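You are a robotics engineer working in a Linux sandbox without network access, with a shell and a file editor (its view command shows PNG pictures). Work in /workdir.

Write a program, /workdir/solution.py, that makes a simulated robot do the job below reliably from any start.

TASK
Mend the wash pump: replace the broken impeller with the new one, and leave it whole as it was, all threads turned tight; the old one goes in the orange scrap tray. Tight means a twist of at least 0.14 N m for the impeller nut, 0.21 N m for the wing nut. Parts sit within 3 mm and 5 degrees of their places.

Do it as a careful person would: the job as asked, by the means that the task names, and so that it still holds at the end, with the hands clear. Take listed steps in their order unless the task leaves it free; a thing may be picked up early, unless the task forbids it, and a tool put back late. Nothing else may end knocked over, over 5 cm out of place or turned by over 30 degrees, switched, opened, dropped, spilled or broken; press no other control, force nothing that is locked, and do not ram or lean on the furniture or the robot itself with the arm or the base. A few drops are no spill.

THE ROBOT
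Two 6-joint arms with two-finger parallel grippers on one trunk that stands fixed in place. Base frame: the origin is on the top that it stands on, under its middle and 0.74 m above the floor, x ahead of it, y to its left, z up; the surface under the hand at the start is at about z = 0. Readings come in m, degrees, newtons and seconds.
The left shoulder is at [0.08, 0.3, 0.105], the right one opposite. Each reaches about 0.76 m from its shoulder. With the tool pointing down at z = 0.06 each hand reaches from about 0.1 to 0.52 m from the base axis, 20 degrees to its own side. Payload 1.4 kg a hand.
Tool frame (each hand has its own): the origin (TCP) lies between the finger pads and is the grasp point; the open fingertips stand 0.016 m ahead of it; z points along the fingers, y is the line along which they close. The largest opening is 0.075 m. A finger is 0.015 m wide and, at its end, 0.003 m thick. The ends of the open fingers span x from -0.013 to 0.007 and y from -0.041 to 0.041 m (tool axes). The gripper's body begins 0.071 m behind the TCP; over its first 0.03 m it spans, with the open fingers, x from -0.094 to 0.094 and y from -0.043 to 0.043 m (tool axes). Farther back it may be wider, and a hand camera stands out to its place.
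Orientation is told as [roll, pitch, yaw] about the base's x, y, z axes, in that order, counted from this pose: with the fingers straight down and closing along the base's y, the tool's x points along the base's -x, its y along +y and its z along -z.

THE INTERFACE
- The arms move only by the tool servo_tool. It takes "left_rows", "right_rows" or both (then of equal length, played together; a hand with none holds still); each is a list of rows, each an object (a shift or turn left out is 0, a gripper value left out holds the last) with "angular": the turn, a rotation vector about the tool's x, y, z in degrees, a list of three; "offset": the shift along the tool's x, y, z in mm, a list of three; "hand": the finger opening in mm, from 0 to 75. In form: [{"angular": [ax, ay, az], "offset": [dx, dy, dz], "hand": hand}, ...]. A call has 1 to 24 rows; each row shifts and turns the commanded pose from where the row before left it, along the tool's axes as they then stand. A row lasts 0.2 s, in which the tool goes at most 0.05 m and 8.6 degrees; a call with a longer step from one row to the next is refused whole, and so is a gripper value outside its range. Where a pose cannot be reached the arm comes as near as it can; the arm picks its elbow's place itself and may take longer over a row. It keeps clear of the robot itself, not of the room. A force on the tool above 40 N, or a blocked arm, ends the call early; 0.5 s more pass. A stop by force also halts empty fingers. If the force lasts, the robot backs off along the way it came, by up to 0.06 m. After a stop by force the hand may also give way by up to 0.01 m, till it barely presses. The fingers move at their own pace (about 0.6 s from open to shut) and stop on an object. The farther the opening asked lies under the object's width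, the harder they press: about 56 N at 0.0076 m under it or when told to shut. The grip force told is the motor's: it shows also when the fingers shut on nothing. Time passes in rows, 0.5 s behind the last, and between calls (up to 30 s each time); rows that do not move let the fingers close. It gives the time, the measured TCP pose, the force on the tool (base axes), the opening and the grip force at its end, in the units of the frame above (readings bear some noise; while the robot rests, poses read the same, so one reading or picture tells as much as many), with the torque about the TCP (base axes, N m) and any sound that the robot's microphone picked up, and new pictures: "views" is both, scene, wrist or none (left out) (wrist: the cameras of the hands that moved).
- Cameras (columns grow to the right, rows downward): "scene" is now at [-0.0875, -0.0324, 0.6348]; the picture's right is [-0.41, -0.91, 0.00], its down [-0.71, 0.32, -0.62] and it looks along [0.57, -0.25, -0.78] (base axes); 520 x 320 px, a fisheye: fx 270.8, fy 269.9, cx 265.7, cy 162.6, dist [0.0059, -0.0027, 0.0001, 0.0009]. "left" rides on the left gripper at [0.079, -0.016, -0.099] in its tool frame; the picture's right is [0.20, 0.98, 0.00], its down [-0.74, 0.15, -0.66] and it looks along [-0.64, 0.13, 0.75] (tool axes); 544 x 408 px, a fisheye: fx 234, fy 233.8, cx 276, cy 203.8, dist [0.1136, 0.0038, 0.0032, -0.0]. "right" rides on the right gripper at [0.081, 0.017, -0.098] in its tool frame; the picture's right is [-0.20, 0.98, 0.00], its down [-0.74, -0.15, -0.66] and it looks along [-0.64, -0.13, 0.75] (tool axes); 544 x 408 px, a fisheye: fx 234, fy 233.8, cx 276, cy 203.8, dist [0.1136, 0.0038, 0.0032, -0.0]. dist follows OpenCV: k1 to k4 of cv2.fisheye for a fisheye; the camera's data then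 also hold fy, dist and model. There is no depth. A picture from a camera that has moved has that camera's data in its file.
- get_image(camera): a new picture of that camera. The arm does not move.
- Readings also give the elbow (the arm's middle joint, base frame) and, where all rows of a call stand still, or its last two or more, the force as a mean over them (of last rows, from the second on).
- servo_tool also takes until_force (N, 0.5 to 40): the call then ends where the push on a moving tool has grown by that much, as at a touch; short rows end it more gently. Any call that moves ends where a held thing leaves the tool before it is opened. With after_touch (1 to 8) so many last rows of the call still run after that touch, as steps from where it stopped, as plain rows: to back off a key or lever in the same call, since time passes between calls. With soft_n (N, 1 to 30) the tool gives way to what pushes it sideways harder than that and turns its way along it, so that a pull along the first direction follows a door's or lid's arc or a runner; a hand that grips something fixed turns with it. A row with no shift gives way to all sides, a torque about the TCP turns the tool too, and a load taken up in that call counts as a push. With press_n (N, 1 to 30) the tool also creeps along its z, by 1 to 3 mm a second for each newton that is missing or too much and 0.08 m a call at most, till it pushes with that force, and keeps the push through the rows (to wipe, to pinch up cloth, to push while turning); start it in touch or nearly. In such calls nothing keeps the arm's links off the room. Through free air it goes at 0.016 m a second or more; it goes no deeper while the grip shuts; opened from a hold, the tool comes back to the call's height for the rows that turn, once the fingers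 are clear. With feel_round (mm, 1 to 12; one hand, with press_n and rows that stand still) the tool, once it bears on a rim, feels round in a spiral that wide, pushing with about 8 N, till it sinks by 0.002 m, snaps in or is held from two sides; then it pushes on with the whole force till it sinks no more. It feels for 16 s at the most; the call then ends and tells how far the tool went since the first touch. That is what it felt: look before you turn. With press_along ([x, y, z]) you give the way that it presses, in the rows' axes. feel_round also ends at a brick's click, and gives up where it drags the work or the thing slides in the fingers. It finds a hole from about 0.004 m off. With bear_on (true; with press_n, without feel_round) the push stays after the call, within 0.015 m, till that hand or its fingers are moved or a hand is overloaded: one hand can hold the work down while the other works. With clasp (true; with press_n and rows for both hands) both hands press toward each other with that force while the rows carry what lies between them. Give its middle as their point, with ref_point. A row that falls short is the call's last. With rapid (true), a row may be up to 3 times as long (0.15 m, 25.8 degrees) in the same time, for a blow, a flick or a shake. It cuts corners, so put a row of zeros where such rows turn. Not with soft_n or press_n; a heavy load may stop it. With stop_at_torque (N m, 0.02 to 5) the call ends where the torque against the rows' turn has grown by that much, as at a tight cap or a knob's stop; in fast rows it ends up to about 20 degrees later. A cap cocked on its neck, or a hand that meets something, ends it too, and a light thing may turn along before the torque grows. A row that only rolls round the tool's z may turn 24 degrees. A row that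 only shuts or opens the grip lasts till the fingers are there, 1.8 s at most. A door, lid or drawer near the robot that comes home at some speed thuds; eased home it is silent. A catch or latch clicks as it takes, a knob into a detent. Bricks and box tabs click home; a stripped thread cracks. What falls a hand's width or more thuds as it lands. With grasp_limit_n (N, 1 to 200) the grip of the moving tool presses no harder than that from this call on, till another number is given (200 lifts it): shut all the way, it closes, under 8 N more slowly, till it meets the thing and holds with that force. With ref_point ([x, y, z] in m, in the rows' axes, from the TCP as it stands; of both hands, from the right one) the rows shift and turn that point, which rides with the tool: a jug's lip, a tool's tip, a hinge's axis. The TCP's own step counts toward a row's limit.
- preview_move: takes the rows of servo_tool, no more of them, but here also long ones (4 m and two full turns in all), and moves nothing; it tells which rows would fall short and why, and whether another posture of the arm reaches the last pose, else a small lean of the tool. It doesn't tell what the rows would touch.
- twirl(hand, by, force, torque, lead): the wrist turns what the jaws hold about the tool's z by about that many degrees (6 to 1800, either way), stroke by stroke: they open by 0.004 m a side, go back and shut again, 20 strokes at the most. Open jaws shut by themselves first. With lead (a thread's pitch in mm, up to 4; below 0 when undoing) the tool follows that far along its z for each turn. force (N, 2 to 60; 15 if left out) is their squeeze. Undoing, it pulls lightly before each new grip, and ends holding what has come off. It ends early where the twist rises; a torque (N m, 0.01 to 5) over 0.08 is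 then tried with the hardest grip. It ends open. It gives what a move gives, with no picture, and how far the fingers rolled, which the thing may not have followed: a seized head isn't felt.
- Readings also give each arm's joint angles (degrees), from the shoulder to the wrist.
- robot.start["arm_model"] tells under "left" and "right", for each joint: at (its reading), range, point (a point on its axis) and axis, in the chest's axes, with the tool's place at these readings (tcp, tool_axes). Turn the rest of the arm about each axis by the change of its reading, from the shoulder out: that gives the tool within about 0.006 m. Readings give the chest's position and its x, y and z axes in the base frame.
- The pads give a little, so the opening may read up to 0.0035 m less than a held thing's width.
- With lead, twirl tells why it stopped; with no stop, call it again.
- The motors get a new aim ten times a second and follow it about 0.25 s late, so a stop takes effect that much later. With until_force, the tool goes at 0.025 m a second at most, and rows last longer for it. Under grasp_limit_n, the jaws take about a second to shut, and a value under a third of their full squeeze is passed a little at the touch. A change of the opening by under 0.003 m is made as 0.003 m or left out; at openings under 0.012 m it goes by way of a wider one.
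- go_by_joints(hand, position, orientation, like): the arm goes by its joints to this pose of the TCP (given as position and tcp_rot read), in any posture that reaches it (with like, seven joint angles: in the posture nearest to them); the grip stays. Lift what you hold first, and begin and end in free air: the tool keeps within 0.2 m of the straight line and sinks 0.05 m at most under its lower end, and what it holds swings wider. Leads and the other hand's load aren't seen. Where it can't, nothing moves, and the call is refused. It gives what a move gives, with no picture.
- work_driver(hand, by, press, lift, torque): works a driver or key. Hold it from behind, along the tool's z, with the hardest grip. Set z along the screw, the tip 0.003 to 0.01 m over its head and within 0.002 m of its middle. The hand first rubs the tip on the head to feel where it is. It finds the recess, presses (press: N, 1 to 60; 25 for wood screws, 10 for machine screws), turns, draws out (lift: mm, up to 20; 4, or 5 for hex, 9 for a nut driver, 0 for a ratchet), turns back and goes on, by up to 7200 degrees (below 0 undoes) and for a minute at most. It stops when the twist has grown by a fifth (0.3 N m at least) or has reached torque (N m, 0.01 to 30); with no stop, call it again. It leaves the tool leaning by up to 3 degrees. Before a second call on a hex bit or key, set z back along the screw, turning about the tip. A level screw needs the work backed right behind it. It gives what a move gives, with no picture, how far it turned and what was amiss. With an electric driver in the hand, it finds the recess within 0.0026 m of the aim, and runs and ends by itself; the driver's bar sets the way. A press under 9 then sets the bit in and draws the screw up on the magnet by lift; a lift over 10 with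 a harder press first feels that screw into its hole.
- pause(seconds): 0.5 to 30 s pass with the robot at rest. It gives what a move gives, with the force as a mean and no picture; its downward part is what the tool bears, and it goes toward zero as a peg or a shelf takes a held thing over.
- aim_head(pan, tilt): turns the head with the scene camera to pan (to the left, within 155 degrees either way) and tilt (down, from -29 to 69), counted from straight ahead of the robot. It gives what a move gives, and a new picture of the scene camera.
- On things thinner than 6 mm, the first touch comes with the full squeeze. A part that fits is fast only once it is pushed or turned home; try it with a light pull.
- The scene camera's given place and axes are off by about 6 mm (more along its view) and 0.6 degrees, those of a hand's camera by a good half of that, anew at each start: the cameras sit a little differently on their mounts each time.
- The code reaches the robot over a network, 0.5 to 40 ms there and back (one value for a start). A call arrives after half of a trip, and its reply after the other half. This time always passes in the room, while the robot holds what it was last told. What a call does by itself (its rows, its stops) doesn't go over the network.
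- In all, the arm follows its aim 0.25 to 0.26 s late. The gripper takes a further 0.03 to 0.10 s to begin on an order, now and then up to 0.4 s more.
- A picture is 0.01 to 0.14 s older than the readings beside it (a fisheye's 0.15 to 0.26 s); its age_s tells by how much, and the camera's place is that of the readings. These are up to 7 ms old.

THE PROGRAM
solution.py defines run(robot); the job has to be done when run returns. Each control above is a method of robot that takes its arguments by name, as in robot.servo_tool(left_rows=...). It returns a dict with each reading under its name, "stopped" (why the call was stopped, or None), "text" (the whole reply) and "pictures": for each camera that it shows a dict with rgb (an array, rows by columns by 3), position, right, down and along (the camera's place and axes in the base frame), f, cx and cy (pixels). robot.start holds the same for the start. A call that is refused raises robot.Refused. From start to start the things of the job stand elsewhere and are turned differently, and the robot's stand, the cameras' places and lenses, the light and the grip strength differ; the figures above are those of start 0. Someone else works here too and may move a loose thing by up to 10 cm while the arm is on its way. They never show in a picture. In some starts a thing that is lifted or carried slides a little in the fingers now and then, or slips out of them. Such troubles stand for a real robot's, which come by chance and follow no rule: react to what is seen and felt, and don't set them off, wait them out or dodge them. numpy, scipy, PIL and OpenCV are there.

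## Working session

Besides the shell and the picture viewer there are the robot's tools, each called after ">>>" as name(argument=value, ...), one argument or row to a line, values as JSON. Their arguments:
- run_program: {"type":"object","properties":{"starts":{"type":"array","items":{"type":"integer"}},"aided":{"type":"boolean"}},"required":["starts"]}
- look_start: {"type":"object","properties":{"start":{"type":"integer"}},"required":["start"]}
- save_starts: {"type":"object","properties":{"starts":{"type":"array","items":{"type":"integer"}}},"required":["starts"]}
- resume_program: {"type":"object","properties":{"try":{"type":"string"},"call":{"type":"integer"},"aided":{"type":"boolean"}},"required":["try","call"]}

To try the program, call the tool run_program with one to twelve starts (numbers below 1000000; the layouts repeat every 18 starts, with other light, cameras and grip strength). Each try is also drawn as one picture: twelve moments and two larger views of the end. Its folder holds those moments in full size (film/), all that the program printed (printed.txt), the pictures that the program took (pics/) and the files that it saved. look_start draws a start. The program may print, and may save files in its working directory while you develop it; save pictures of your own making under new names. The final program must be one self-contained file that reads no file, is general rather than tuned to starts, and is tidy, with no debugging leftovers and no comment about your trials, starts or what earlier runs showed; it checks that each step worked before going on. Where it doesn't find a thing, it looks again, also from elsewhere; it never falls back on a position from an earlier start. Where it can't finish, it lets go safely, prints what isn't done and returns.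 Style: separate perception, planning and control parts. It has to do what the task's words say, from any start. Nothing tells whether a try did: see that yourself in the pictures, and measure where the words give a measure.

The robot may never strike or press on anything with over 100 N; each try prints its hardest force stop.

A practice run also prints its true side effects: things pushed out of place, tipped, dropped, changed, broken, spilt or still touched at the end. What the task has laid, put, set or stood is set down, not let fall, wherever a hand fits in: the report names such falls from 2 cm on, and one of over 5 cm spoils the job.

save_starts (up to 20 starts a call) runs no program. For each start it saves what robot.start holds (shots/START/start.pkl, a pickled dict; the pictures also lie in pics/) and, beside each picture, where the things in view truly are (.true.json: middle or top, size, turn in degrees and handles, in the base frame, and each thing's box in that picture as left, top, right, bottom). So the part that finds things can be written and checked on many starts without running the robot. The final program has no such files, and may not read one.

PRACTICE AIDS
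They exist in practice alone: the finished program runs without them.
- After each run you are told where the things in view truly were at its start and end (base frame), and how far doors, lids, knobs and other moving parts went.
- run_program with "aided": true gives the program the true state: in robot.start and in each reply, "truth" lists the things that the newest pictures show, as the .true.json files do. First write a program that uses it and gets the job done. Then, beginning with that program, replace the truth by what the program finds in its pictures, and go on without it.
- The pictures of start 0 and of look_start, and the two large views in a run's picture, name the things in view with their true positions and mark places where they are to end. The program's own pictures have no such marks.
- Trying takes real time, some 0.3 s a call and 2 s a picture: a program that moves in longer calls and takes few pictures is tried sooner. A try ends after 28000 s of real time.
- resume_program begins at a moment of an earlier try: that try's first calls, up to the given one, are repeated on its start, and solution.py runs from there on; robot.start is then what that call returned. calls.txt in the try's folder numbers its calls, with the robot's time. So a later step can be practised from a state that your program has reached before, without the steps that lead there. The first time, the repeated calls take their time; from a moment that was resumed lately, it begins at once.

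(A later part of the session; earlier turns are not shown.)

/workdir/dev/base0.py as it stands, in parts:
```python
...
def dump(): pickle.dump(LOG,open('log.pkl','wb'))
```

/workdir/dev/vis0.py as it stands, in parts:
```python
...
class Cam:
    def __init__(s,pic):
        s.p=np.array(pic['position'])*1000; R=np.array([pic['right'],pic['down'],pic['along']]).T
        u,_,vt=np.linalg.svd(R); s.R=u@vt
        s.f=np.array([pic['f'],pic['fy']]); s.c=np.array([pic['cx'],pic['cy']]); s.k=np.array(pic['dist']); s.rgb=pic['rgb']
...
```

View /workdir/v/a.png

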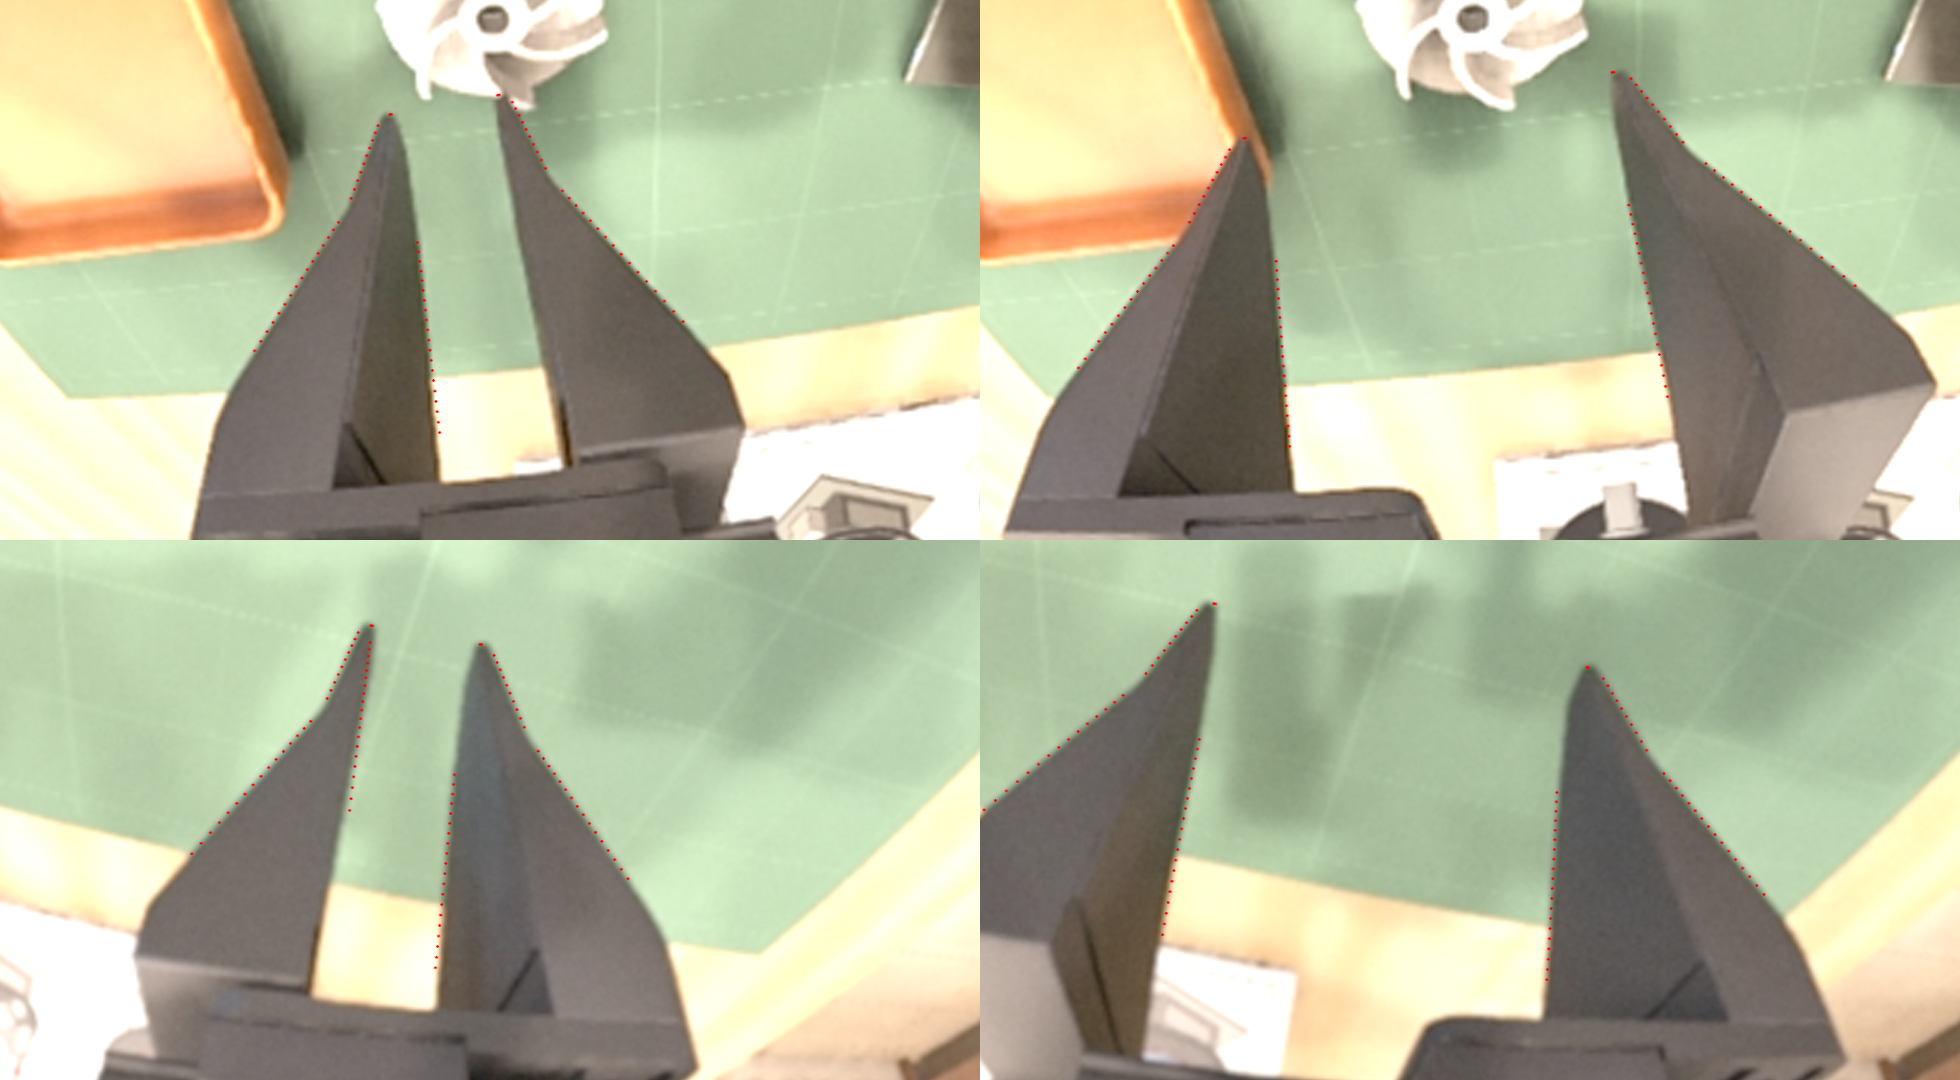

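```bash
cd /workdir; df -h . | tail -1; mkdir -p src; cat > src/a_geometry.py <<'E'
import cv2
import numpy as np
from scipy.optimize import least_squares
from scipy.spatial import ConvexHull
from scipy.spatial.transform import Rotation

# ======================================================================================
# Geometry. Lengths are mm, angles degrees, poses 4 x 4 matrices.
# ======================================================================================

UP = np.array([0.0, 0.0, 1.0])
TOOL_DOWN = np.diag([-1.0, 1.0, -1.0])


def turn(vector):
    return cv2.Rodrigues(np.radians(np.asarray(vector, float)))[0]


def turn_vector(matrix):
    return Rotation.from_matrix(matrix).as_rotvec(degrees=True)


def pose(position=(0, 0, 0), axes=np.eye(3)):
    result = np.eye(4)
    result[:3, :3], result[:3, 3] = axes, position
    return result


def upright(x, y, z, yaw=0.0):
    return pose((x, y, z), turn((0, 0, yaw)))


def inverse(T):
    return pose(-T[:3, :3].T @ T[:3, 3], T[:3, :3].T)


def carry(T, points):
    return np.asarray(points, float) @ T[:3, :3].T + T[:3, 3]


def nudge(step):
    """The pose that shifts by step[:3] and turns by step[3:]."""
    return pose(step[:3], turn(step[3:6]))


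def step_of(T):
    return np.r_[T[:3, 3], turn_vector(T[:3, :3])]


def shifted(T, shift):
    return pose(shift) @ T


def turned(T, vector, about):
    """T turned by a rotation vector about a point, both in the outer frame."""
    axes = turn(vector)
    return pose(about - axes @ about, axes) @ T


def adjoint(T):
    """Maps a small step in the inner frame of T to the same step in its outer frame."""
    result = np.zeros((6, 6))
    result[:3, :3] = result[3:, 3:] = T[:3, :3]
    result[:3, 3:] = np.radians(np.cross(T[:3, 3], T[:3, :3].T).T)
    return result


def spread(sigmas, frame=np.eye(4)):
    """The covariance, in the outer frame, of independent errors in the axes of `frame`."""
    scaled = adjoint(frame) * np.asarray(sigmas, float)
    return scaled @ scaled.T


def heading(vector):
    return np.degrees(np.arctan2(vector[1], vector[0]))


def direction(angle):
    return np.array([np.cos(np.radians(angle)), np.sin(np.radians(angle)), 0.0])


def yaw_of(T):
    return heading(T[:3, 0])


def tilt_of(T):
    return np.degrees(np.arccos(np.clip(T[2, 2], -1, 1)))


def wrap(angle, period=360.0):
    return (angle + period / 2) % period - period / 2


def flat_distance(a, b):
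    return np.hypot(a[0] - b[0], a[1] - b[1])


E
cat > src/b_shapes.py <<'E'
# ======================================================================================
# Perception: shapes. A shape has edges to be looked for and solids that hide edges.
# ======================================================================================

class Tube:
    """A round solid along the z of `frame`, with or without a bore."""

    def __init__(self, frame, radius, low, high, bore=0.0):
        self.frame, self.radius, self.low, self.high, self.bore = frame, radius, low, high, bore

    def moved(self, T):
        return Tube(T @ self.frame, self.radius, self.low, self.high, self.bore)

    def hides(self, points, eye):
        back = inverse(self.frame)
        start = carry(back, points)
        ray = carry(back, eye) - start
        length = np.linalg.norm(ray, axis=1)
        ray /= length[:, None]
        rise = np.where(np.abs(ray[:, 2]) < 1e-9, 1e-9, ray[:, 2])
        ends = (self.low - start[:, 2]) / rise, (self.high - start[:, 2]) / rise
        near, far = np.maximum(np.minimum(*ends), 0), np.minimum(np.maximum(*ends), length)
        a = (ray[:, :2] ** 2).sum(1) + 1e-12
        b = (start[:, :2] * ray[:, :2]).sum(1)
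        c = (start[:, :2] ** 2).sum(1)

        def inside(radius):
            root = np.sqrt(np.maximum(b * b - a * (c - radius ** 2), 0))
            return np.maximum(np.minimum((root - b) / a, far) - np.maximum((-root - b) / a, near), 0)

        return inside(self.radius - 0.15) - (inside(self.bore + 0.15) if self.bore else 0) > 0.3

    def distance(self, points):
        local = carry(inverse(self.frame), points)
        radial = np.hypot(local[:, 0], local[:, 1])
        out = np.maximum(radial - self.radius, self.bore - radial if self.bore else -np.inf)
        over = np.maximum(local[:, 2] - self.high, self.low - local[:, 2])
        return np.hypot(np.maximum(out, 0), np.maximum(over, 0)) + np.minimum(np.maximum(out, over), 0)


class Block:
    """A convex solid, given by its faces as rows of outward normal and offset."""

    def __init__(self, faces):
        self.faces = faces

    @classmethod
    def around(cls, corners, margin=0.0):
        return cls(np.unique(ConvexHull(corners).equations.round(6), axis=0) - [0, 0, 0, margin])

    def moved(self, T):
        return Block(self.faces @ inverse(T))

    def hides(self, points, eye):
        start = points @ self.faces[:, :3].T + self.faces[:, 3] + 0.15
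        rate = (eye - points) @ self.faces[:, :3].T
        rate = np.where(np.abs(rate) < 1e-9, 1e-9, rate)
        cross = -start / rate
        near = np.where(rate < 0, cross, 0).max(1)
        far = np.where(rate > 0, cross, 1).min(1)
        return (far - near) * np.linalg.norm(eye - points, axis=1) > 0.3

    def distance(self, points):
        return (points @ self.faces[:, :3].T + self.faces[:, 3]).max(1)


def box_corners(xs, ys, zs):
    return np.array([(x, y, z) for x in xs for y in ys for z in zs], float)


class Shape:
    """Edge points carry a sign: +1 if their left side (a ring's inside) is the brighter."""

    def __init__(self):
        self.edges = np.zeros((0, 7))
        self.barrels, self.solids = [], []

    def _append(self, points, tangents, sign):
        tangents = np.broadcast_to(tangents, points.shape)
        self.edges = np.vstack([self.edges, np.c_[points, tangents, np.full(len(points), sign)]])
        return self

    def ring(self, radius, z, count, sign=0, frame=np.eye(4)):
        angles = np.linspace(0, 2 * np.pi, count, endpoint=False)
        cos, sin, flat = np.cos(angles), np.sin(angles), np.zeros(count)
        points = carry(frame, np.c_[radius * cos, radius * sin, flat + z])
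        return self._append(points, np.c_[-sin, cos, flat] @ frame[:3, :3].T, sign)

    def line(self, a, b, count, sign=0):
        a, b = np.asarray(a, float), np.asarray(b, float)
        points = a + (b - a) * ((np.arange(count) + 0.5) / count)[:, None]
        return self._append(points, (b - a) / np.linalg.norm(b - a), sign)

    def outline(self, corners, count, sign=0):
        for a, b in zip(corners, np.roll(corners, -1, axis=0)):
            self.line(a, b, count, sign)
        return self

    def tube(self, radius, low, high, count=0, bore=0.0, frame=np.eye(4)):
        """A round solid; with a count, its two flanks as seen are edges too."""
        self.solids.append(Tube(frame, radius, low, high, bore))
        if count:
            self.barrels.append((self.solids[-1], count))
        return self

    def block(self, corners, margin=0.0):
        self.solids.append(Block.around(corners, margin))
        return self

    def add(self, other, T=np.eye(4), edges=True):
        self.solids += [solid.moved(T) for solid in other.solids]
        if edges:
            self._append(carry(T, other.edges[:, :3]), other.edges[:, 3:6] @ T[:3, :3].T, other.edges[:, 6])
            self.barrels += [(tube.moved(T), count) for tube, count in other.barrels]
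        return self

    def edges_from(self, eye):
        rows = [self.edges]
        for tube, count in self.barrels:
            local = carry(inverse(tube.frame), eye)
            swing = np.degrees(np.arccos(min(tube.radius / max(np.hypot(*local[:2]), 1e-6), 1)))
            heights = tube.low + (tube.high - tube.low) * (np.arange(count) + 0.5) / count
            for side in (-1, 1):
                points = tube.radius * direction(heading(local) + side * swing) + heights[:, None] * UP
                axis = np.tile(tube.frame[:3, 2], (count, 1))
                rows.append(np.c_[carry(tube.frame, points), axis, np.zeros(count)])
        return np.vstack(rows)

    def hides(self, points, eye):
        hidden = np.zeros(len(points), bool)
        for solid in self.solids:
            hidden |= solid.hides(points, eye)
        return hidden

    def distance(self, points):
        return np.min([solid.distance(points) for solid in self.solids] + [np.full(len(points), 1e3)], axis=0)


E
cat > src/d_vision.py <<'E'
# ======================================================================================
# Perception: pictures, and fitting shapes to them
# ======================================================================================

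class View:
    """A fisheye picture. `place` is the camera's pose; it starts as the robot gives it."""

    def __init__(self, picture):
        left, _, right = np.linalg.svd(np.array([picture[k] for k in ('right', 'down', 'along')], float).T)
        self.given = pose(np.array(picture['position']) * 1000, left @ right)
        self.place = self.given
        self.focal = np.array([picture['f'], picture.get('fy', picture['f'])])
        self.centre = np.array([picture['cx'], picture['cy']])
        self.warp = np.r_[np.array(picture.get('dist', np.zeros(4)))[::-1], 1.0]
        self.rgb = np.asarray(picture['rgb'])[..., :3]
        self.smooth = cv2.GaussianBlur(self.rgb.astype(np.float32), (0, 0), 0.7)
        self.size = np.array(self.rgb.shape[1::-1])
        self._strength = None

    def project(self, points):
        """Pixels of points in the camera's frame."""
        radial = np.hypot(points[..., 0], points[..., 1]) + 1e-12
        angle = np.arctan2(radial, points[..., 2])
        scale = angle * np.polyval(self.warp, angle ** 2) / radial
        return points[..., :2] * scale[..., None] * self.focal + self.centre

    def pixels(self, points):
        return self.project(carry(inverse(self.place), points))

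    def rays(self, pixels):
        """Unit rays through pixels, in the camera's frame."""
        offset = (np.asarray(pixels, float) - self.centre) / self.focal
        radial = np.linalg.norm(offset, axis=-1) + 1e-12
        angles = np.linspace(0, 1.7, 600)
        angle = np.interp(radial, angles * np.polyval(self.warp, angles ** 2), angles)
        return np.concatenate([offset * (np.sin(angle) / radial)[..., None], np.cos(angle)[..., None]], -1)

    def at_height(self, pixels, z):
        rays = self.rays(pixels) @ self.place[:3, :3].T
        reach = (z - self.place[2, 3]) / np.minimum(rays[..., 2], -1e-6)
        return self.place[:3, 3] + rays * reach[..., None]

    def shows(self, pixels, margin=5):
        inside = ((pixels > margin) & (pixels < self.size - 1 - margin)).all(-1)
        return inside & (np.linalg.norm(pixels - self.centre, axis=-1) < 0.515 * self.size[0])

    def colours(self, pixels):
        pixels = np.asarray(pixels, np.float32)
        grid = pixels.reshape(len(pixels), -1, 2)
        values = cv2.remap(self.smooth, grid[..., 0], grid[..., 1], cv2.INTER_LINEAR,
                           borderMode=cv2.BORDER_REPLICATE)
        return values.reshape(pixels.shape[:-1] + (3,))

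    def strength(self):
        """For each of eight normal directions, a map of how clear an edge is near each pixel."""
        if self._strength is None:
            level = cv2.GaussianBlur(self.smooth.mean(2), (0, 0), 2)[..., None] + 15
            across = cv2.Sobel(self.smooth, cv2.CV_32F, 1, 0, scale=0.125) / level
            down = cv2.Sobel(self.smooth, cv2.CV_32F, 0, 1, scale=0.125) / level
            total = np.sqrt((across ** 2 + down ** 2).sum(2)) + 1e-6
            maps = []
            for angle in np.arange(8) * np.pi / 8:
                part = np.sqrt(((across * np.cos(angle) + down * np.sin(angle)) ** 2).sum(2))
                clear = (part / total) ** 6 * total ** 2 / (total ** 2 + 0.08 ** 2)
                maps.append(cv2.GaussianBlur(clear.astype(np.float32), (0, 0), 1.2))
            self._strength = np.array(maps)
        return self._strength


class Fit:
    """A shape's pose in the camera's frame, with the share of its visible edges that were found."""

    def __init__(self, T, support, count, information):
        self.T, self.support, self.count, self.information = T, support, count, information


class Fitter:
    """Lays a shape's edges on a picture's. Poses are in the camera's frame."""

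    NOISE = 0.6
    FAINTEST = 0.035

    def __init__(self, view, shape, guess, covariance, screen=None):
        self.view, self.shape, self.guess, self.screen = view, shape, guess, screen or Shape()
        self.covariance = covariance
        self.prior = np.linalg.inv(covariance)

    def visible(self, T):
        eye = inverse(T)[:3, 3]
        edges = self.shape.edges_from(eye)
        edges = edges[self.view.shows(self.view.project(carry(T, edges[:, :3])))]
        edges = edges[~self.screen.hides(carry(T, edges[:, :3]), np.zeros(3))]
        return edges[~self.shape.hides(edges[:, :3], eye)]

    def lay(self, edges, T):
        """The edges' pixels and normals."""
        pixels = self.view.project(carry(T, edges[:, :3]))
        along = self.view.project(carry(T, edges[:, :3] + 0.2 * edges[:, 3:6])) - pixels
        along /= np.linalg.norm(along, axis=1)[:, None] + 1e-12
        return pixels, np.c_[along[:, 1], -along[:, 0]]

    def rates(self, edges, T):
        """How each edge's pixel moves with each of the six parts of a step."""
        pixels = self.view.project(carry(T, edges[:, :3]))
        moved = np.array([carry(T @ nudge(step), edges[:, :3]) for step in 0.01 * np.eye(6)])
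        return (self.view.project(moved) - pixels).transpose(1, 2, 0) / 0.01

    def search(self, pixels, normals, signs, reach):
        """How far along each normal the clearest edge lies, and whether there is one."""
        steps = np.arange(-reach - 1.5, reach + 1.51, 0.5)
        along = normals[:, ::-1] * [-1, 1]
        line = pixels[:, None] + steps[None, :, None] * normals[:, None]
        profile = sum(self.view.colours(line + side * along[:, None]) for side in (-1.2, 0, 1.2)) / 3
        slope = profile[:, 4:] - profile[:, :-4]
        slope = slope / (2 * profile.mean((1, 2))[:, None, None] + 30)
        size = np.linalg.norm(slope, axis=2)
        size = np.where(slope.sum(2) * signs[:, None] < 0, 0, size)
        steps = steps[2:-2][1:-1]
        before, here, after = size[:, :-2], size[:, 1:-1], size[:, 2:]
        peaks = np.where((here >= before) & (here >= after), here, 0)
        best = np.argmax(np.sqrt(peaks) * np.exp(-0.5 * (steps / reach) ** 2), axis=1)
        a, b, c, peak = (values[np.arange(len(pixels)), best] for values in (before, here, after, peaks))
        offset = steps[best] + 0.25 * np.clip((a - c) / (a - 2 * b + c - 1e-9), -1, 1)
        return offset, np.where(peak > self.FAINTEST, peak / (peak + 0.05), 0)

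    def refine(self, T, reaches=(4, 3, 2, 1.5, 1.5)):
        support, edges, information = 0.0, [], np.zeros((6, 6))
        for number, reach in enumerate(reaches):
            if number % 2 == 0:
                edges = self.visible(T)
            if len(edges) < 8:
                return Fit(T, 0.0, 0, information)
            pixels, normals = self.lay(edges, T)
            offset, clear = self.search(pixels, normals, edges[:, 6], reach)
            slope = np.einsum('nij,ni->nj', self.rates(edges, T), normals)
            astray = step_of(inverse(self.guess) @ T)
            step = np.zeros(6)
            for width in (reach, reach / 2, reach / 3.5, reach / 3.5):
                weight = clear / (1 + ((offset - slope @ step) / width) ** 2) ** 2 / self.NOISE ** 2
                information = slope.T @ (slope * weight[:, None])
                step = np.linalg.solve(information + self.prior, slope.T @ (weight * offset) - self.prior @ astray)
            T = T @ nudge(step)
            support = np.mean((clear > 0) * np.exp(-0.5 * ((offset - slope @ step) / 0.6) ** 2))
        return Fit(T, support, len(edges), information)

    def starts(self, number):
        """Poses that put the shape where the picture has edges like its own."""
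        edges = self.visible(self.guess)
        if len(edges) < 8:
            return []
        pixels, normals = self.lay(edges, self.guess)
        rates = self.rates(edges, self.guess)
        mean_rate = rates.mean(0)
        wander = mean_rate @ self.covariance @ mean_rate.T + np.eye(2)
        reach = np.minimum(3 * np.sqrt(np.diag(wander)) + 2, 90).astype(int)
        maps = np.pad(self.view.strength(), ((0, 0), (91, 91), (91, 91)))
        bins = np.round(np.arctan2(normals[:, 1], normals[:, 0]) * 8 / np.pi).astype(int) % 8
        score = np.zeros(2 * reach[::-1] + 1, np.float32)
        for (u, v), index in zip(np.round(pixels).astype(int) + 91 - reach, bins):
            score += maps[index, v:v + score.shape[0], u:u + score.shape[1]]
        rows, columns = np.nonzero(score >= cv2.dilate(score, np.ones((5, 5))))
        order = np.argsort(-score[rows, columns])[:number]
        gain = self.covariance @ mean_rate.T @ np.linalg.inv(wander)
        return [self.guess @ nudge(gain @ (np.array([columns[i], rows[i]]) - reach)) for i in order]

    def merit(self, fit):
        astray = step_of(inverse(self.guess) @ fit.T)
        return fit.support - 0.004 * astray @ self.prior @ astray

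    def best(self, number=3):
        fits = [self.refine(self.guess, (3, 2, 1.5, 1.5))]
        fits += [self.refine(T, (6, 5, 4, 3, 2, 1.5, 1.5)) for T in self.starts(number)]
        return max(fits, key=self.merit)


E
cat > dev/tools.py <<'E'
import os,sys,pickle,glob,json
def load_src(names=None):
    code=''.join(open(f).read() for f in sorted(glob.glob('/workdir/src/*.py')) if names is None or os.path.basename(f)[0] in names)
    return code
def draw(view,pts,S=2,col=(0,0,255),im=None,gamma=0.75):
    import cv2,numpy as np
    if im is None: im=cv2.resize((255*(view.rgb[...,::-1]/255)**gamma).astype(np.uint8),None,fx=S,fy=S,interpolation=cv2.INTER_CUBIC)
    for u in view.project(pts):
        if np.abs(u).max()<2000: cv2.circle(im,tuple(int(a) for a in np.round(((u+.5)*S-.5)*16)),12,col,-1,cv2.LINE_AA,4)
    return im
def tile(ims,cols,out):
    import cv2,numpy as np
    h=max(i.shape[0] for i in ims); w=max(i.shape[1] for i in ims); rows=(len(ims)+cols-1)//cols
    M=np.zeros((rows*h,cols*w,3),np.uint8)
    for k,i in enumerate(ims): M[(k//cols)*h:(k//cols)*h+i.shape[0],(k%cols)*w:(k%cols)*w+i.shape[1]]=i
    cv2.imwrite(out,M)
def bundle(G,build,dims,free,items,reaches=(4,3,2,1.5,1.5),verbose=True):
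    """items: list of dict(view,T,cov,screen,[arg]); refines dims[free] and poses"""
    import numpy as np
    nudge,carry,inverse,step_of=G['nudge'],G['carry'],G['inverse'],G['step_of']
    d0=dict(dims)
    for it in items: it.setdefault('T0',it['T'])
    for reach in reaches:
        H=np.eye(len(free))*0.02; g=np.array([d0[k]-dims[k] for k in free])*0.02; sup=[]
        cache={}
        def shapes(arg):
            if repr(arg) not in cache:
                a=() if arg is None else (arg,)
                cache[repr(arg)]=[build(dims,*a)]+[build({**dims,k:dims[k]+0.01},*a) for k in free]
            return cache[repr(arg)]
        for it in items:
            sh=shapes(it.get('arg')); v=it['view']
            F=G['Fitter'](v,sh[0],it['T0'],it['cov'],it.get('screen')); fit=F.refine(it['T'],(reach,reach)); it['T']=T=fit.T; it['fit']=fit; it['F']=F; sup.append(fit.support)
            eye=inverse(T)[:3,3]; E=sh[0].edges_from(eye)
            ok=v.shows(v.project(carry(T,E[:,:3])))&~F.screen.hides(carry(T,E[:,:3]),np.zeros(3))&~sh[0].hides(E[:,:3],eye)
            if ok.sum()<8: continue
            px,n=F.lay(E[ok],T); off,cl=F.search(px,n,E[ok][:,6],reach); w=cl/(1+(off/(reach/2.5))**2)**2/.36
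            A=np.einsum('nij,ni->nj',F.rates(E[ok],T),n)
            B=np.array([((v.project(carry(T,s.edges_from(eye)[ok][:,:3]))-px)*n).sum(1)/0.01 for s in sh[1:]]).T
            AA=A.T@(A*w[:,None])+F.prior; AB=A.T@(B*w[:,None]); a=A.T@(w*off)-F.prior@step_of(inverse(it['T0'])@T)
            H+=B.T@(B*w[:,None])-AB.T@np.linalg.solve(AA,AB); g+=B.T@(w*off)-AB.T@np.linalg.solve(AA,a)
        s=np.linalg.solve(H,g)
        for k,x in zip(free,s): dims[k]+=float(np.clip(x,-3,3))
        if verbose: print(round(np.mean(sup),3),{k:round(dims[k],2) for k in free})
    if verbose: print('sd',dict(zip(free,np.sqrt(np.diag(np.linalg.inv(H))).round(2).tolist())))
    return dims
E
cat > /tmp/p.py <<'E'
import sys; sys.path.insert(0,'dev')
from tools import *
exec(load_src('abd')); np.set_printoptions(precision=2,suppress=True,linewidth=170)
def rpy(r): return Rotation.from_euler('xyz',r,degrees=True).as_matrix()@TOOL_DOWN
def gripper(o,m=1.5):
    s=Shape()
    for sg in (-1,1):
        s.block([(x,sg*(o/2+w),z) for x,w,z in [(6,0,17),(6,3,17),(-8,0,17),(-8,3,17),(6,7.5,-12),(-30,7.5,-12),(6,0,-12),(-32,0,-12)]],m)
        s.block([(x,sg*(o/2+w),z) for x,w,z in [(6,7.5,-12),(-30,7.5,-12),(6,0,-12),(-32,0,-12),(7,0,-66),(7,25,-66),(7,24,-50),(-75,0,-60),(-75,24,-60)]],m)
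    s.block(box_corners((-90,8),(-52,52),(-58,-150)),m)
    return s
def assembled(d):
    s=Shape().ring(72,74,90).ring(72,d['zp'],60).tube(72,d['zp'],74)
    s.ring(d['rb'],d['zb'],72).tube(d['rb'],74,d['zb'],5).ring(d['rni'],134,48,-1).tube(d['rno'],d['zb'],134,bore=d['rni'])
    sp=pose((0,0,d['zs']),turn((0,-90,0)))
    s.tube(d['rs'],47,d['ls'],8,frame=sp).tube(d['rs']+1,d['ls'],82,frame=sp).ring(d['rs2'],d['le'],20,frame=sp)
    for a in (0,d['a'],-d['a']):
        f=pose(d['R']*direction(a))
        s.tube(d['re'],74,110,5,frame=f).ring(d['rh'],d['zh'],20,frame=f).ring(d['rbore'],d['zh'],10,-1,frame=f).tube(d['rh'],110,d['zh'],frame=f)
    s.outline([(x*d['bx'],y*d['by'],d['bz']) for x,y in ((1,1),(-1,1),(-1,-1),(1,-1))],14)
    return s
dims=dict(zp=68,rb=47.2,zb=110.5,rni=19,rno=22,zs=92,rs=12,ls=74,rs2=12,le=82,a=125,R=60,re=8,rh=7.5,zh=123.3,rbore=3.35,bx=55,by=55,bz=11)
items=[]
import time
for run in (0,1,5):
    for e in pickle.load(open(f'runs/003_start{run}/log.pkl','rb'))[1:]:
        if e['tag']!='cal': continue
        t=[t for t in e['truth'] if t['name']=='wash pump motor'][0]; P=upright(t['centre'][0]*1000,t['centre'][1]*1000,0,t['yaw']+90)
        v=View(e['pic']); tool=pose(e['p']*1000,e['R'])
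        it=dict(view=v,T=inverse(v.place)@P,cov=spread([7,7,7,3,3,3],inverse(P)@tool),screen=Shape().add(gripper(75,4),inverse(v.place)@tool),e=e,P=P,run=run,tool=tool)
        it['T0']=it['T']; t0=time.time(); f=Fitter(v,assembled(dims),it['T'],it['cov'],it['screen']).best(); it['T']=f.T
        print(run,e['side'],round(f.support,2),f.count,step_of(inverse(tool)@P@inverse(f.T)@inverse(v.given)@tool),round(time.time()-t0,2))
        items.append(it)
bundle(globals(),assembled,dims,[k for k in dims if k not in('rno','R')],[i for i in items if i['fit' if 0 else 'e']['side']=='right'],(4,4,3,2,1.5,1.5))
bundle(globals(),assembled,dims,['a'],items,(3,2,1.5))
pickle.dump([dict(run=i['run'],side=i['e']['side'],q=i['e']['q'],tool=i['tool'],given=i['view'].given,T=i['T'],P=i['P'],info=i['fit'].information,sup=i['fit'].support) for i in items],open('/tmp/cal.pkl','wb'))
tile([draw(i['view'],carry(i['T'],i['F'].visible(i['T'])[:,:3]))[:560,200:900] for i in items[::10]],3,'v/a.png')
E
time python3 /tmp/p.py
```

```text
/dev/vda        252G  1.6G   80G   2% /
0 right 0.76 328 [-0.5  -6.81 -3.03  1.89  1.9  -3.05] 0.17
0 right 0.72 293 [ 1.98 -5.78 -2.74  0.13  2.46 -2.92] 0.13
0 right 0.79 311 [ 2.06 -2.52 -2.18 -1.48  1.77 -2.96] 0.13
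0 right 0.72 331 [ 2.49 -2.26 -2.47 -1.33  1.92 -2.98] 0.12
0 right 0.75 332 [ 2.94 -5.61 -2.38  0.05  2.79 -3.18] 0.12
0 right 0.67 314 [ 0.28 -4.99 -3.41  0.61  2.17 -2.85] 0.13
0 right 0.85 215 [ 0.19 -7.09 -2.83  1.98  1.85 -2.95] 0.12
0 right 0.71 301 [-1.85 -7.14 -3.72  1.76  2.04 -2.95] 0.14
0 right 0.73 336 [-3.01 -6.68 -2.58  2.68  0.25 -3.  ] 0.15
0 right 0.77 327 [-5.2  -4.98 -1.88  2.22 -1.52 -3.07] 0.15
0 right 0.79 300 [-4.52 -5.27 -2.32  2.04 -1.05 -2.92] 0.14
0 right 0.67 328 [-2.7  -8.49 -1.21  2.87  0.53 -3.13] 0.15
0 right 0.87 184 [ 2.43 -5.49 -2.08  1.88  1.69 -3.38] 0.13
0 right 0.72 356 [-0.07 -6.23 -2.5   1.77  2.09 -3.12] 0.15
0 left 0.77 297 [ 0.98 -9.35 -1.94  0.43 -2.03  0.53] 0.14
0 left 0.72 346 [ 9.25 -7.83 -1.53  1.51 -1.32  0.63] 0.15
0 left 0.78 340 [14.17 -1.69 -3.04  2.12 -0.15  0.65] 0.15
0 left 0.75 305 [14.37 -1.55 -4.06  2.25 -0.34  0.61] 0.13
0 left 0.76 324 [10.29 -5.69 -3.89  2.1  -1.28  0.62] 0.11
0 left 0.64 318 [  4.98 -10.46  -1.27   1.15  -1.46   0.46] 0.14
0 left 0.8 260 [ 0.69 -9.46 -3.36  0.74 -2.17  0.5 ] 0.14
0 left 0.69 288 [ 1.21 -8.3  -0.67  1.1  -1.75  0.13] 0.13
0 left 0.69 326 [-5.48 -5.05 -1.38 -0.48 -1.95 -0.05] 0.13
0 left 0.74 307 [-7.    3.5  -1.27 -1.25 -0.98  0.13] 0.13
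0 left 0.76 311 [-10.15   2.69  -1.03  -1.23  -1.07   0.4 ] 0.15
0 left 0.7 296 [-2.98 -6.32 -2.26  0.05 -2.37  0.31] 0.16
0 left 0.86 210 [  2.64 -10.84  -3.6    0.69  -1.91   0.74] 0.12
0 left 0.7 357 [ 1.87 -9.56 -3.19  0.78 -1.78  0.45] 0.15
1 right 0.69 299 [-3.74  7.28 -4.18 -0.31 -1.71  0.4 ] 0.16
1 right 0.7 306 [-9.1   3.47 -2.89  0.84 -1.71  0.62] 0.11
1 right 0.76 314 [-11.71  -2.69  -2.81   1.96  -0.83   0.82] 0.16
1 right 0.69 329 [-11.93  -2.81  -3.74   1.69  -0.96   0.64] 0.13
1 right 0.68 305 [-11.56   3.24  -2.85   0.97  -1.45   0.71] 0.14
1 right 0.64 299 [-6.23  4.87 -3.93  0.66 -1.93  0.43] 0.12
1 right 0.81 202 [-3.26  5.76 -4.06  0.07 -2.04  0.63] 0.12
1 right 0.64 304 [-4.    6.14 -2.87 -0.37 -1.84  0.72] 0.13
1 right 0.71 351 [ 3.56  4.2  -4.1  -1.45 -1.59  0.14] 0.14
1 right 0.73 325 [ 5.73 -0.67 -4.96 -2.07 -0.03  0.15] 0.13
1 right 0.74 345 [ 4.98 -0.55 -5.21 -2.2  -0.08  0.38] 0.13
1 right 0.63 307 [ 1.05  6.45 -3.7  -0.98 -1.24  0.62] 0.13
1 right 0.79 173 [-3.03  9.14 -6.5  -0.01 -2.09  0.14] 0.11
1 right 0.64 349 [-3.9   7.82 -5.87 -0.36 -1.93  0.4 ] 0.13
1 left 0.78 283 [ -4.4  -12.46  -3.83   0.67  -3.69   1.74] 0.13
1 left 0.73 314 [  7.76 -10.51  -4.17   2.48  -2.47   1.88] 0.13
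1 left 0.77 323 [15.77 -0.89 -5.98  3.57  0.11  1.92] 0.13
1 left 0.74 349 [15.99 -0.89 -6.37  3.67  0.07  1.77] 0.12
1 left 0.75 284 [ 9.46 -6.17 -5.82  3.15 -2.14  1.94] 0.13
1 left 0.67 306 [  3.   -14.43  -3.29   1.81  -3.07   1.76] 0.13
1 left 0.86 190 [ -4.37 -10.93  -4.76   0.29  -3.72   1.55] 0.11
1 left 0.65 328 [ -4.65 -11.04  -2.92   0.72  -3.51   1.26] 0.13
1 left 0.74 278 [-14.21  -4.18  -3.29  -1.77  -3.35   1.05] 0.12
1 left 0.74 303 [-17.36   8.51  -3.86  -3.92  -1.44   1.1 ] 0.12
1 left 0.71 336 [-20.29   8.18  -3.66  -3.45  -1.81   1.42] 0.13
1 left 0.64 314 [-11.69  -5.83  -4.8   -1.51  -3.6    1.66] 0.12
1 left 0.89 116 [ -5.98 -11.7   -6.67   0.45  -3.38   1.97] 0.1
1 left 0.66 331 [ -5.45 -12.91  -5.44   0.56  -3.48   1.63] 0.13
5 right 0.72 312 [ 8.98 -5.51  1.4   1.11  1.27 -1.44] 0.14
5 right 0.68 321 [ 9.99 -3.63  2.41 -0.37  1.54 -1.09] 0.13
5 right 0.79 312 [ 7.82 -0.32  3.34 -1.41  0.7  -1.04] 0.14
5 right 0.72 287 [ 7.81  0.25  2.47 -1.27  0.75 -0.95] 0.13
5 right 0.71 340 [ 9.64 -2.01  2.47 -0.56  1.61 -1.27] 0.13
5 right 0.66 311 [ 9.23 -4.96  1.25  0.26  1.48 -1.26] 0.12
5 right 0.79 222 [ 9.46 -6.23  1.46  0.99  1.28 -1.36] 0.11
5 right 0.73 293 [ 7.82 -6.98  1.63  0.85  1.37 -0.92] 0.12
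5 right 0.72 350 [ 7.07 -7.63  2.    1.82  0.22 -1.52] 0.13
5 right 0.77 322 [ 3.71 -8.27  2.87  1.54 -1.1  -1.46] 0.12
5 right 0.77 317 [ 3.   -7.99  2.08  1.43 -0.92 -1.17] 0.12
5 right 0.7 301 [ 7.4  -8.95  3.25  2.02  0.58 -1.38] 0.12
5 right 0.82 190 [11.67 -4.04  1.47  0.85  1.12 -1.68] 0.11
5 right 0.69 360 [ 9.13 -5.02  1.01  0.95  1.42 -1.32] 0.12
5 left 0.7 309 [ 1.07 -8.7  -5.39  0.33 -1.74 -4.88] 0.12
5 left 0.57 347 [ 5.44 -7.61 -6.21  1.93 -0.17 -0.79] 0.13
5 left 0.73 317 [ 7.17 -2.73 -7.45  1.59  0.55 -4.72] 0.12
5 left 0.74 353 [ 7.87 -2.99 -7.94  1.48  0.51 -4.77] 0.12
5 left 0.74 295 [ 6.06 -5.26 -7.24  1.56 -0.95 -4.6 ] 0.11
5 left 0.64 302 [ 3.68 -9.48 -4.66  0.72 -1.23 -5.04] 0.12
5 left 0.83 208 [ 1.05 -8.49 -5.77  0.11 -1.79 -4.89] 0.11
5 left 0.5 314 [ 1.08 -5.02 -4.31  1.3  -2.08 -0.23] 0.12
5 left 0.7 288 [-2.45 -7.01 -4.45 -0.75 -2.38 -5.27] 0.13
5 left 0.73 320 [-5.79 -2.66 -4.47 -2.07 -1.48 -5.25] 0.13
5 left 0.68 340 [-8.14 -2.83 -4.35 -1.7  -1.69 -5.12] 0.14
5 left 0.64 316 [-1.98 -7.29 -5.65 -0.72 -2.   -4.7 ] 0.14
5 left 0.86 167 [ 0.54 -8.33 -8.15  0.07 -1.99 -4.62] 0.12
5 left 0.64 351 [ 0.17 -9.48 -6.61  0.25 -1.73 -4.81] 0.14
0.703 {'zp': 68.53, 'rb': 47.12, 'zb': 110.54, 'rni': 18.83, 'zs': 92.59, 'rs': 12.92, 'ls': 73.94, 'rs2': 12.07, 'le': 81.85, 'a': 125.02, 're': 8.33, 'rh': 7.48, 'zh': 123.27, 'rbore': 3.29, 'bx': 54.37, 'by': 54.73, 'bz': 12.97}
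0.761 {'zp': 68.85, 'rb': 47.09, 'zb': 110.55, 'rni': 18.81, 'zs': 92.64, 'rs': 12.99, 'ls': 74.01, 'rs2': 12.0, 'le': 82.0, 'a': 125.03, 're': 8.5, 'rh': 7.47, 'zh': 123.26, 'rbore': 3.28, 'bx': 54.18, 'by': 54.29, 'bz': 13.73}
0.781 {'zp': 68.56, 'rb': 47.09, 'zb': 110.51, 'rni': 18.8, 'zs': 92.5, 'rs': 13.01, 'ls': 73.98, 'rs2': 12.12, 'le': 81.84, 'a': 125.03, 're': 8.58, 'rh': 7.48, 'zh': 123.24, 'rbore': 3.28, 'bx': 54.2, 'by': 54.01, 'bz': 13.59}
0.795 {'zp': 68.16, 'rb': 47.1, 'zb': 110.44, 'rni': 18.8, 'zs': 92.44, 'rs': 13.01, 'ls': 74.0, 'rs2': 12.0, 'le': 82.0, 'a': 125.03, 're': 8.62, 'rh': 7.49, 'zh': 123.21, 'rbore': 3.29, 'bx': 54.25, 'by': 53.96, 'bz': 13.36}
0.795 {'zp': 67.87, 'rb': 47.11, 'zb': 110.39, 'rni': 18.79, 'zs': 92.35, 'rs': 13.03, 'ls': 73.98, 'rs2': 12.16, 'le': 81.92, 'a': 125.03, 're': 8.65, 'rh': 7.5, 'zh': 123.18, 'rbore': 3.29, 'bx': 54.29, 'by': 53.94, 'bz': 13.23}
0.797 {'zp': 67.71, 'rb': 47.11, 'zb': 110.37, 'rni': 18.79, 'zs': 92.35, 'rs': 13.03, 'ls': 73.99, 'rs2': 12.31, 'le': 82.06, 'a': 125.04, 're': 8.66, 'rh': 7.5, 'zh': 123.16, 'rbore': 3.3, 'bx': 54.31, 'by': 53.88, 'bz': 13.12}
sd {'zp': 0.2, 'rb': 0.01, 'zb': 0.04, 'rni': 0.01, 'zs': 0.08, 'rs': 0.02, 'ls': 7.07, 'rs2': 0.18, 'le': 0.1, 'a': 0.02, 're': 0.02, 'rh': 0.01, 'zh': 0.04, 'rbore': 0.02, 'bx': 0.09, 'by': 0.2, 'bz': 0.4}
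0.777 {'a': 125.03}
0.787 {'a': 125.03}
0.788 {'a': 125.03}
sd {'a': 0.02}
real	0m16.973s
user	0m16.009s
sys	0m1.031s
```

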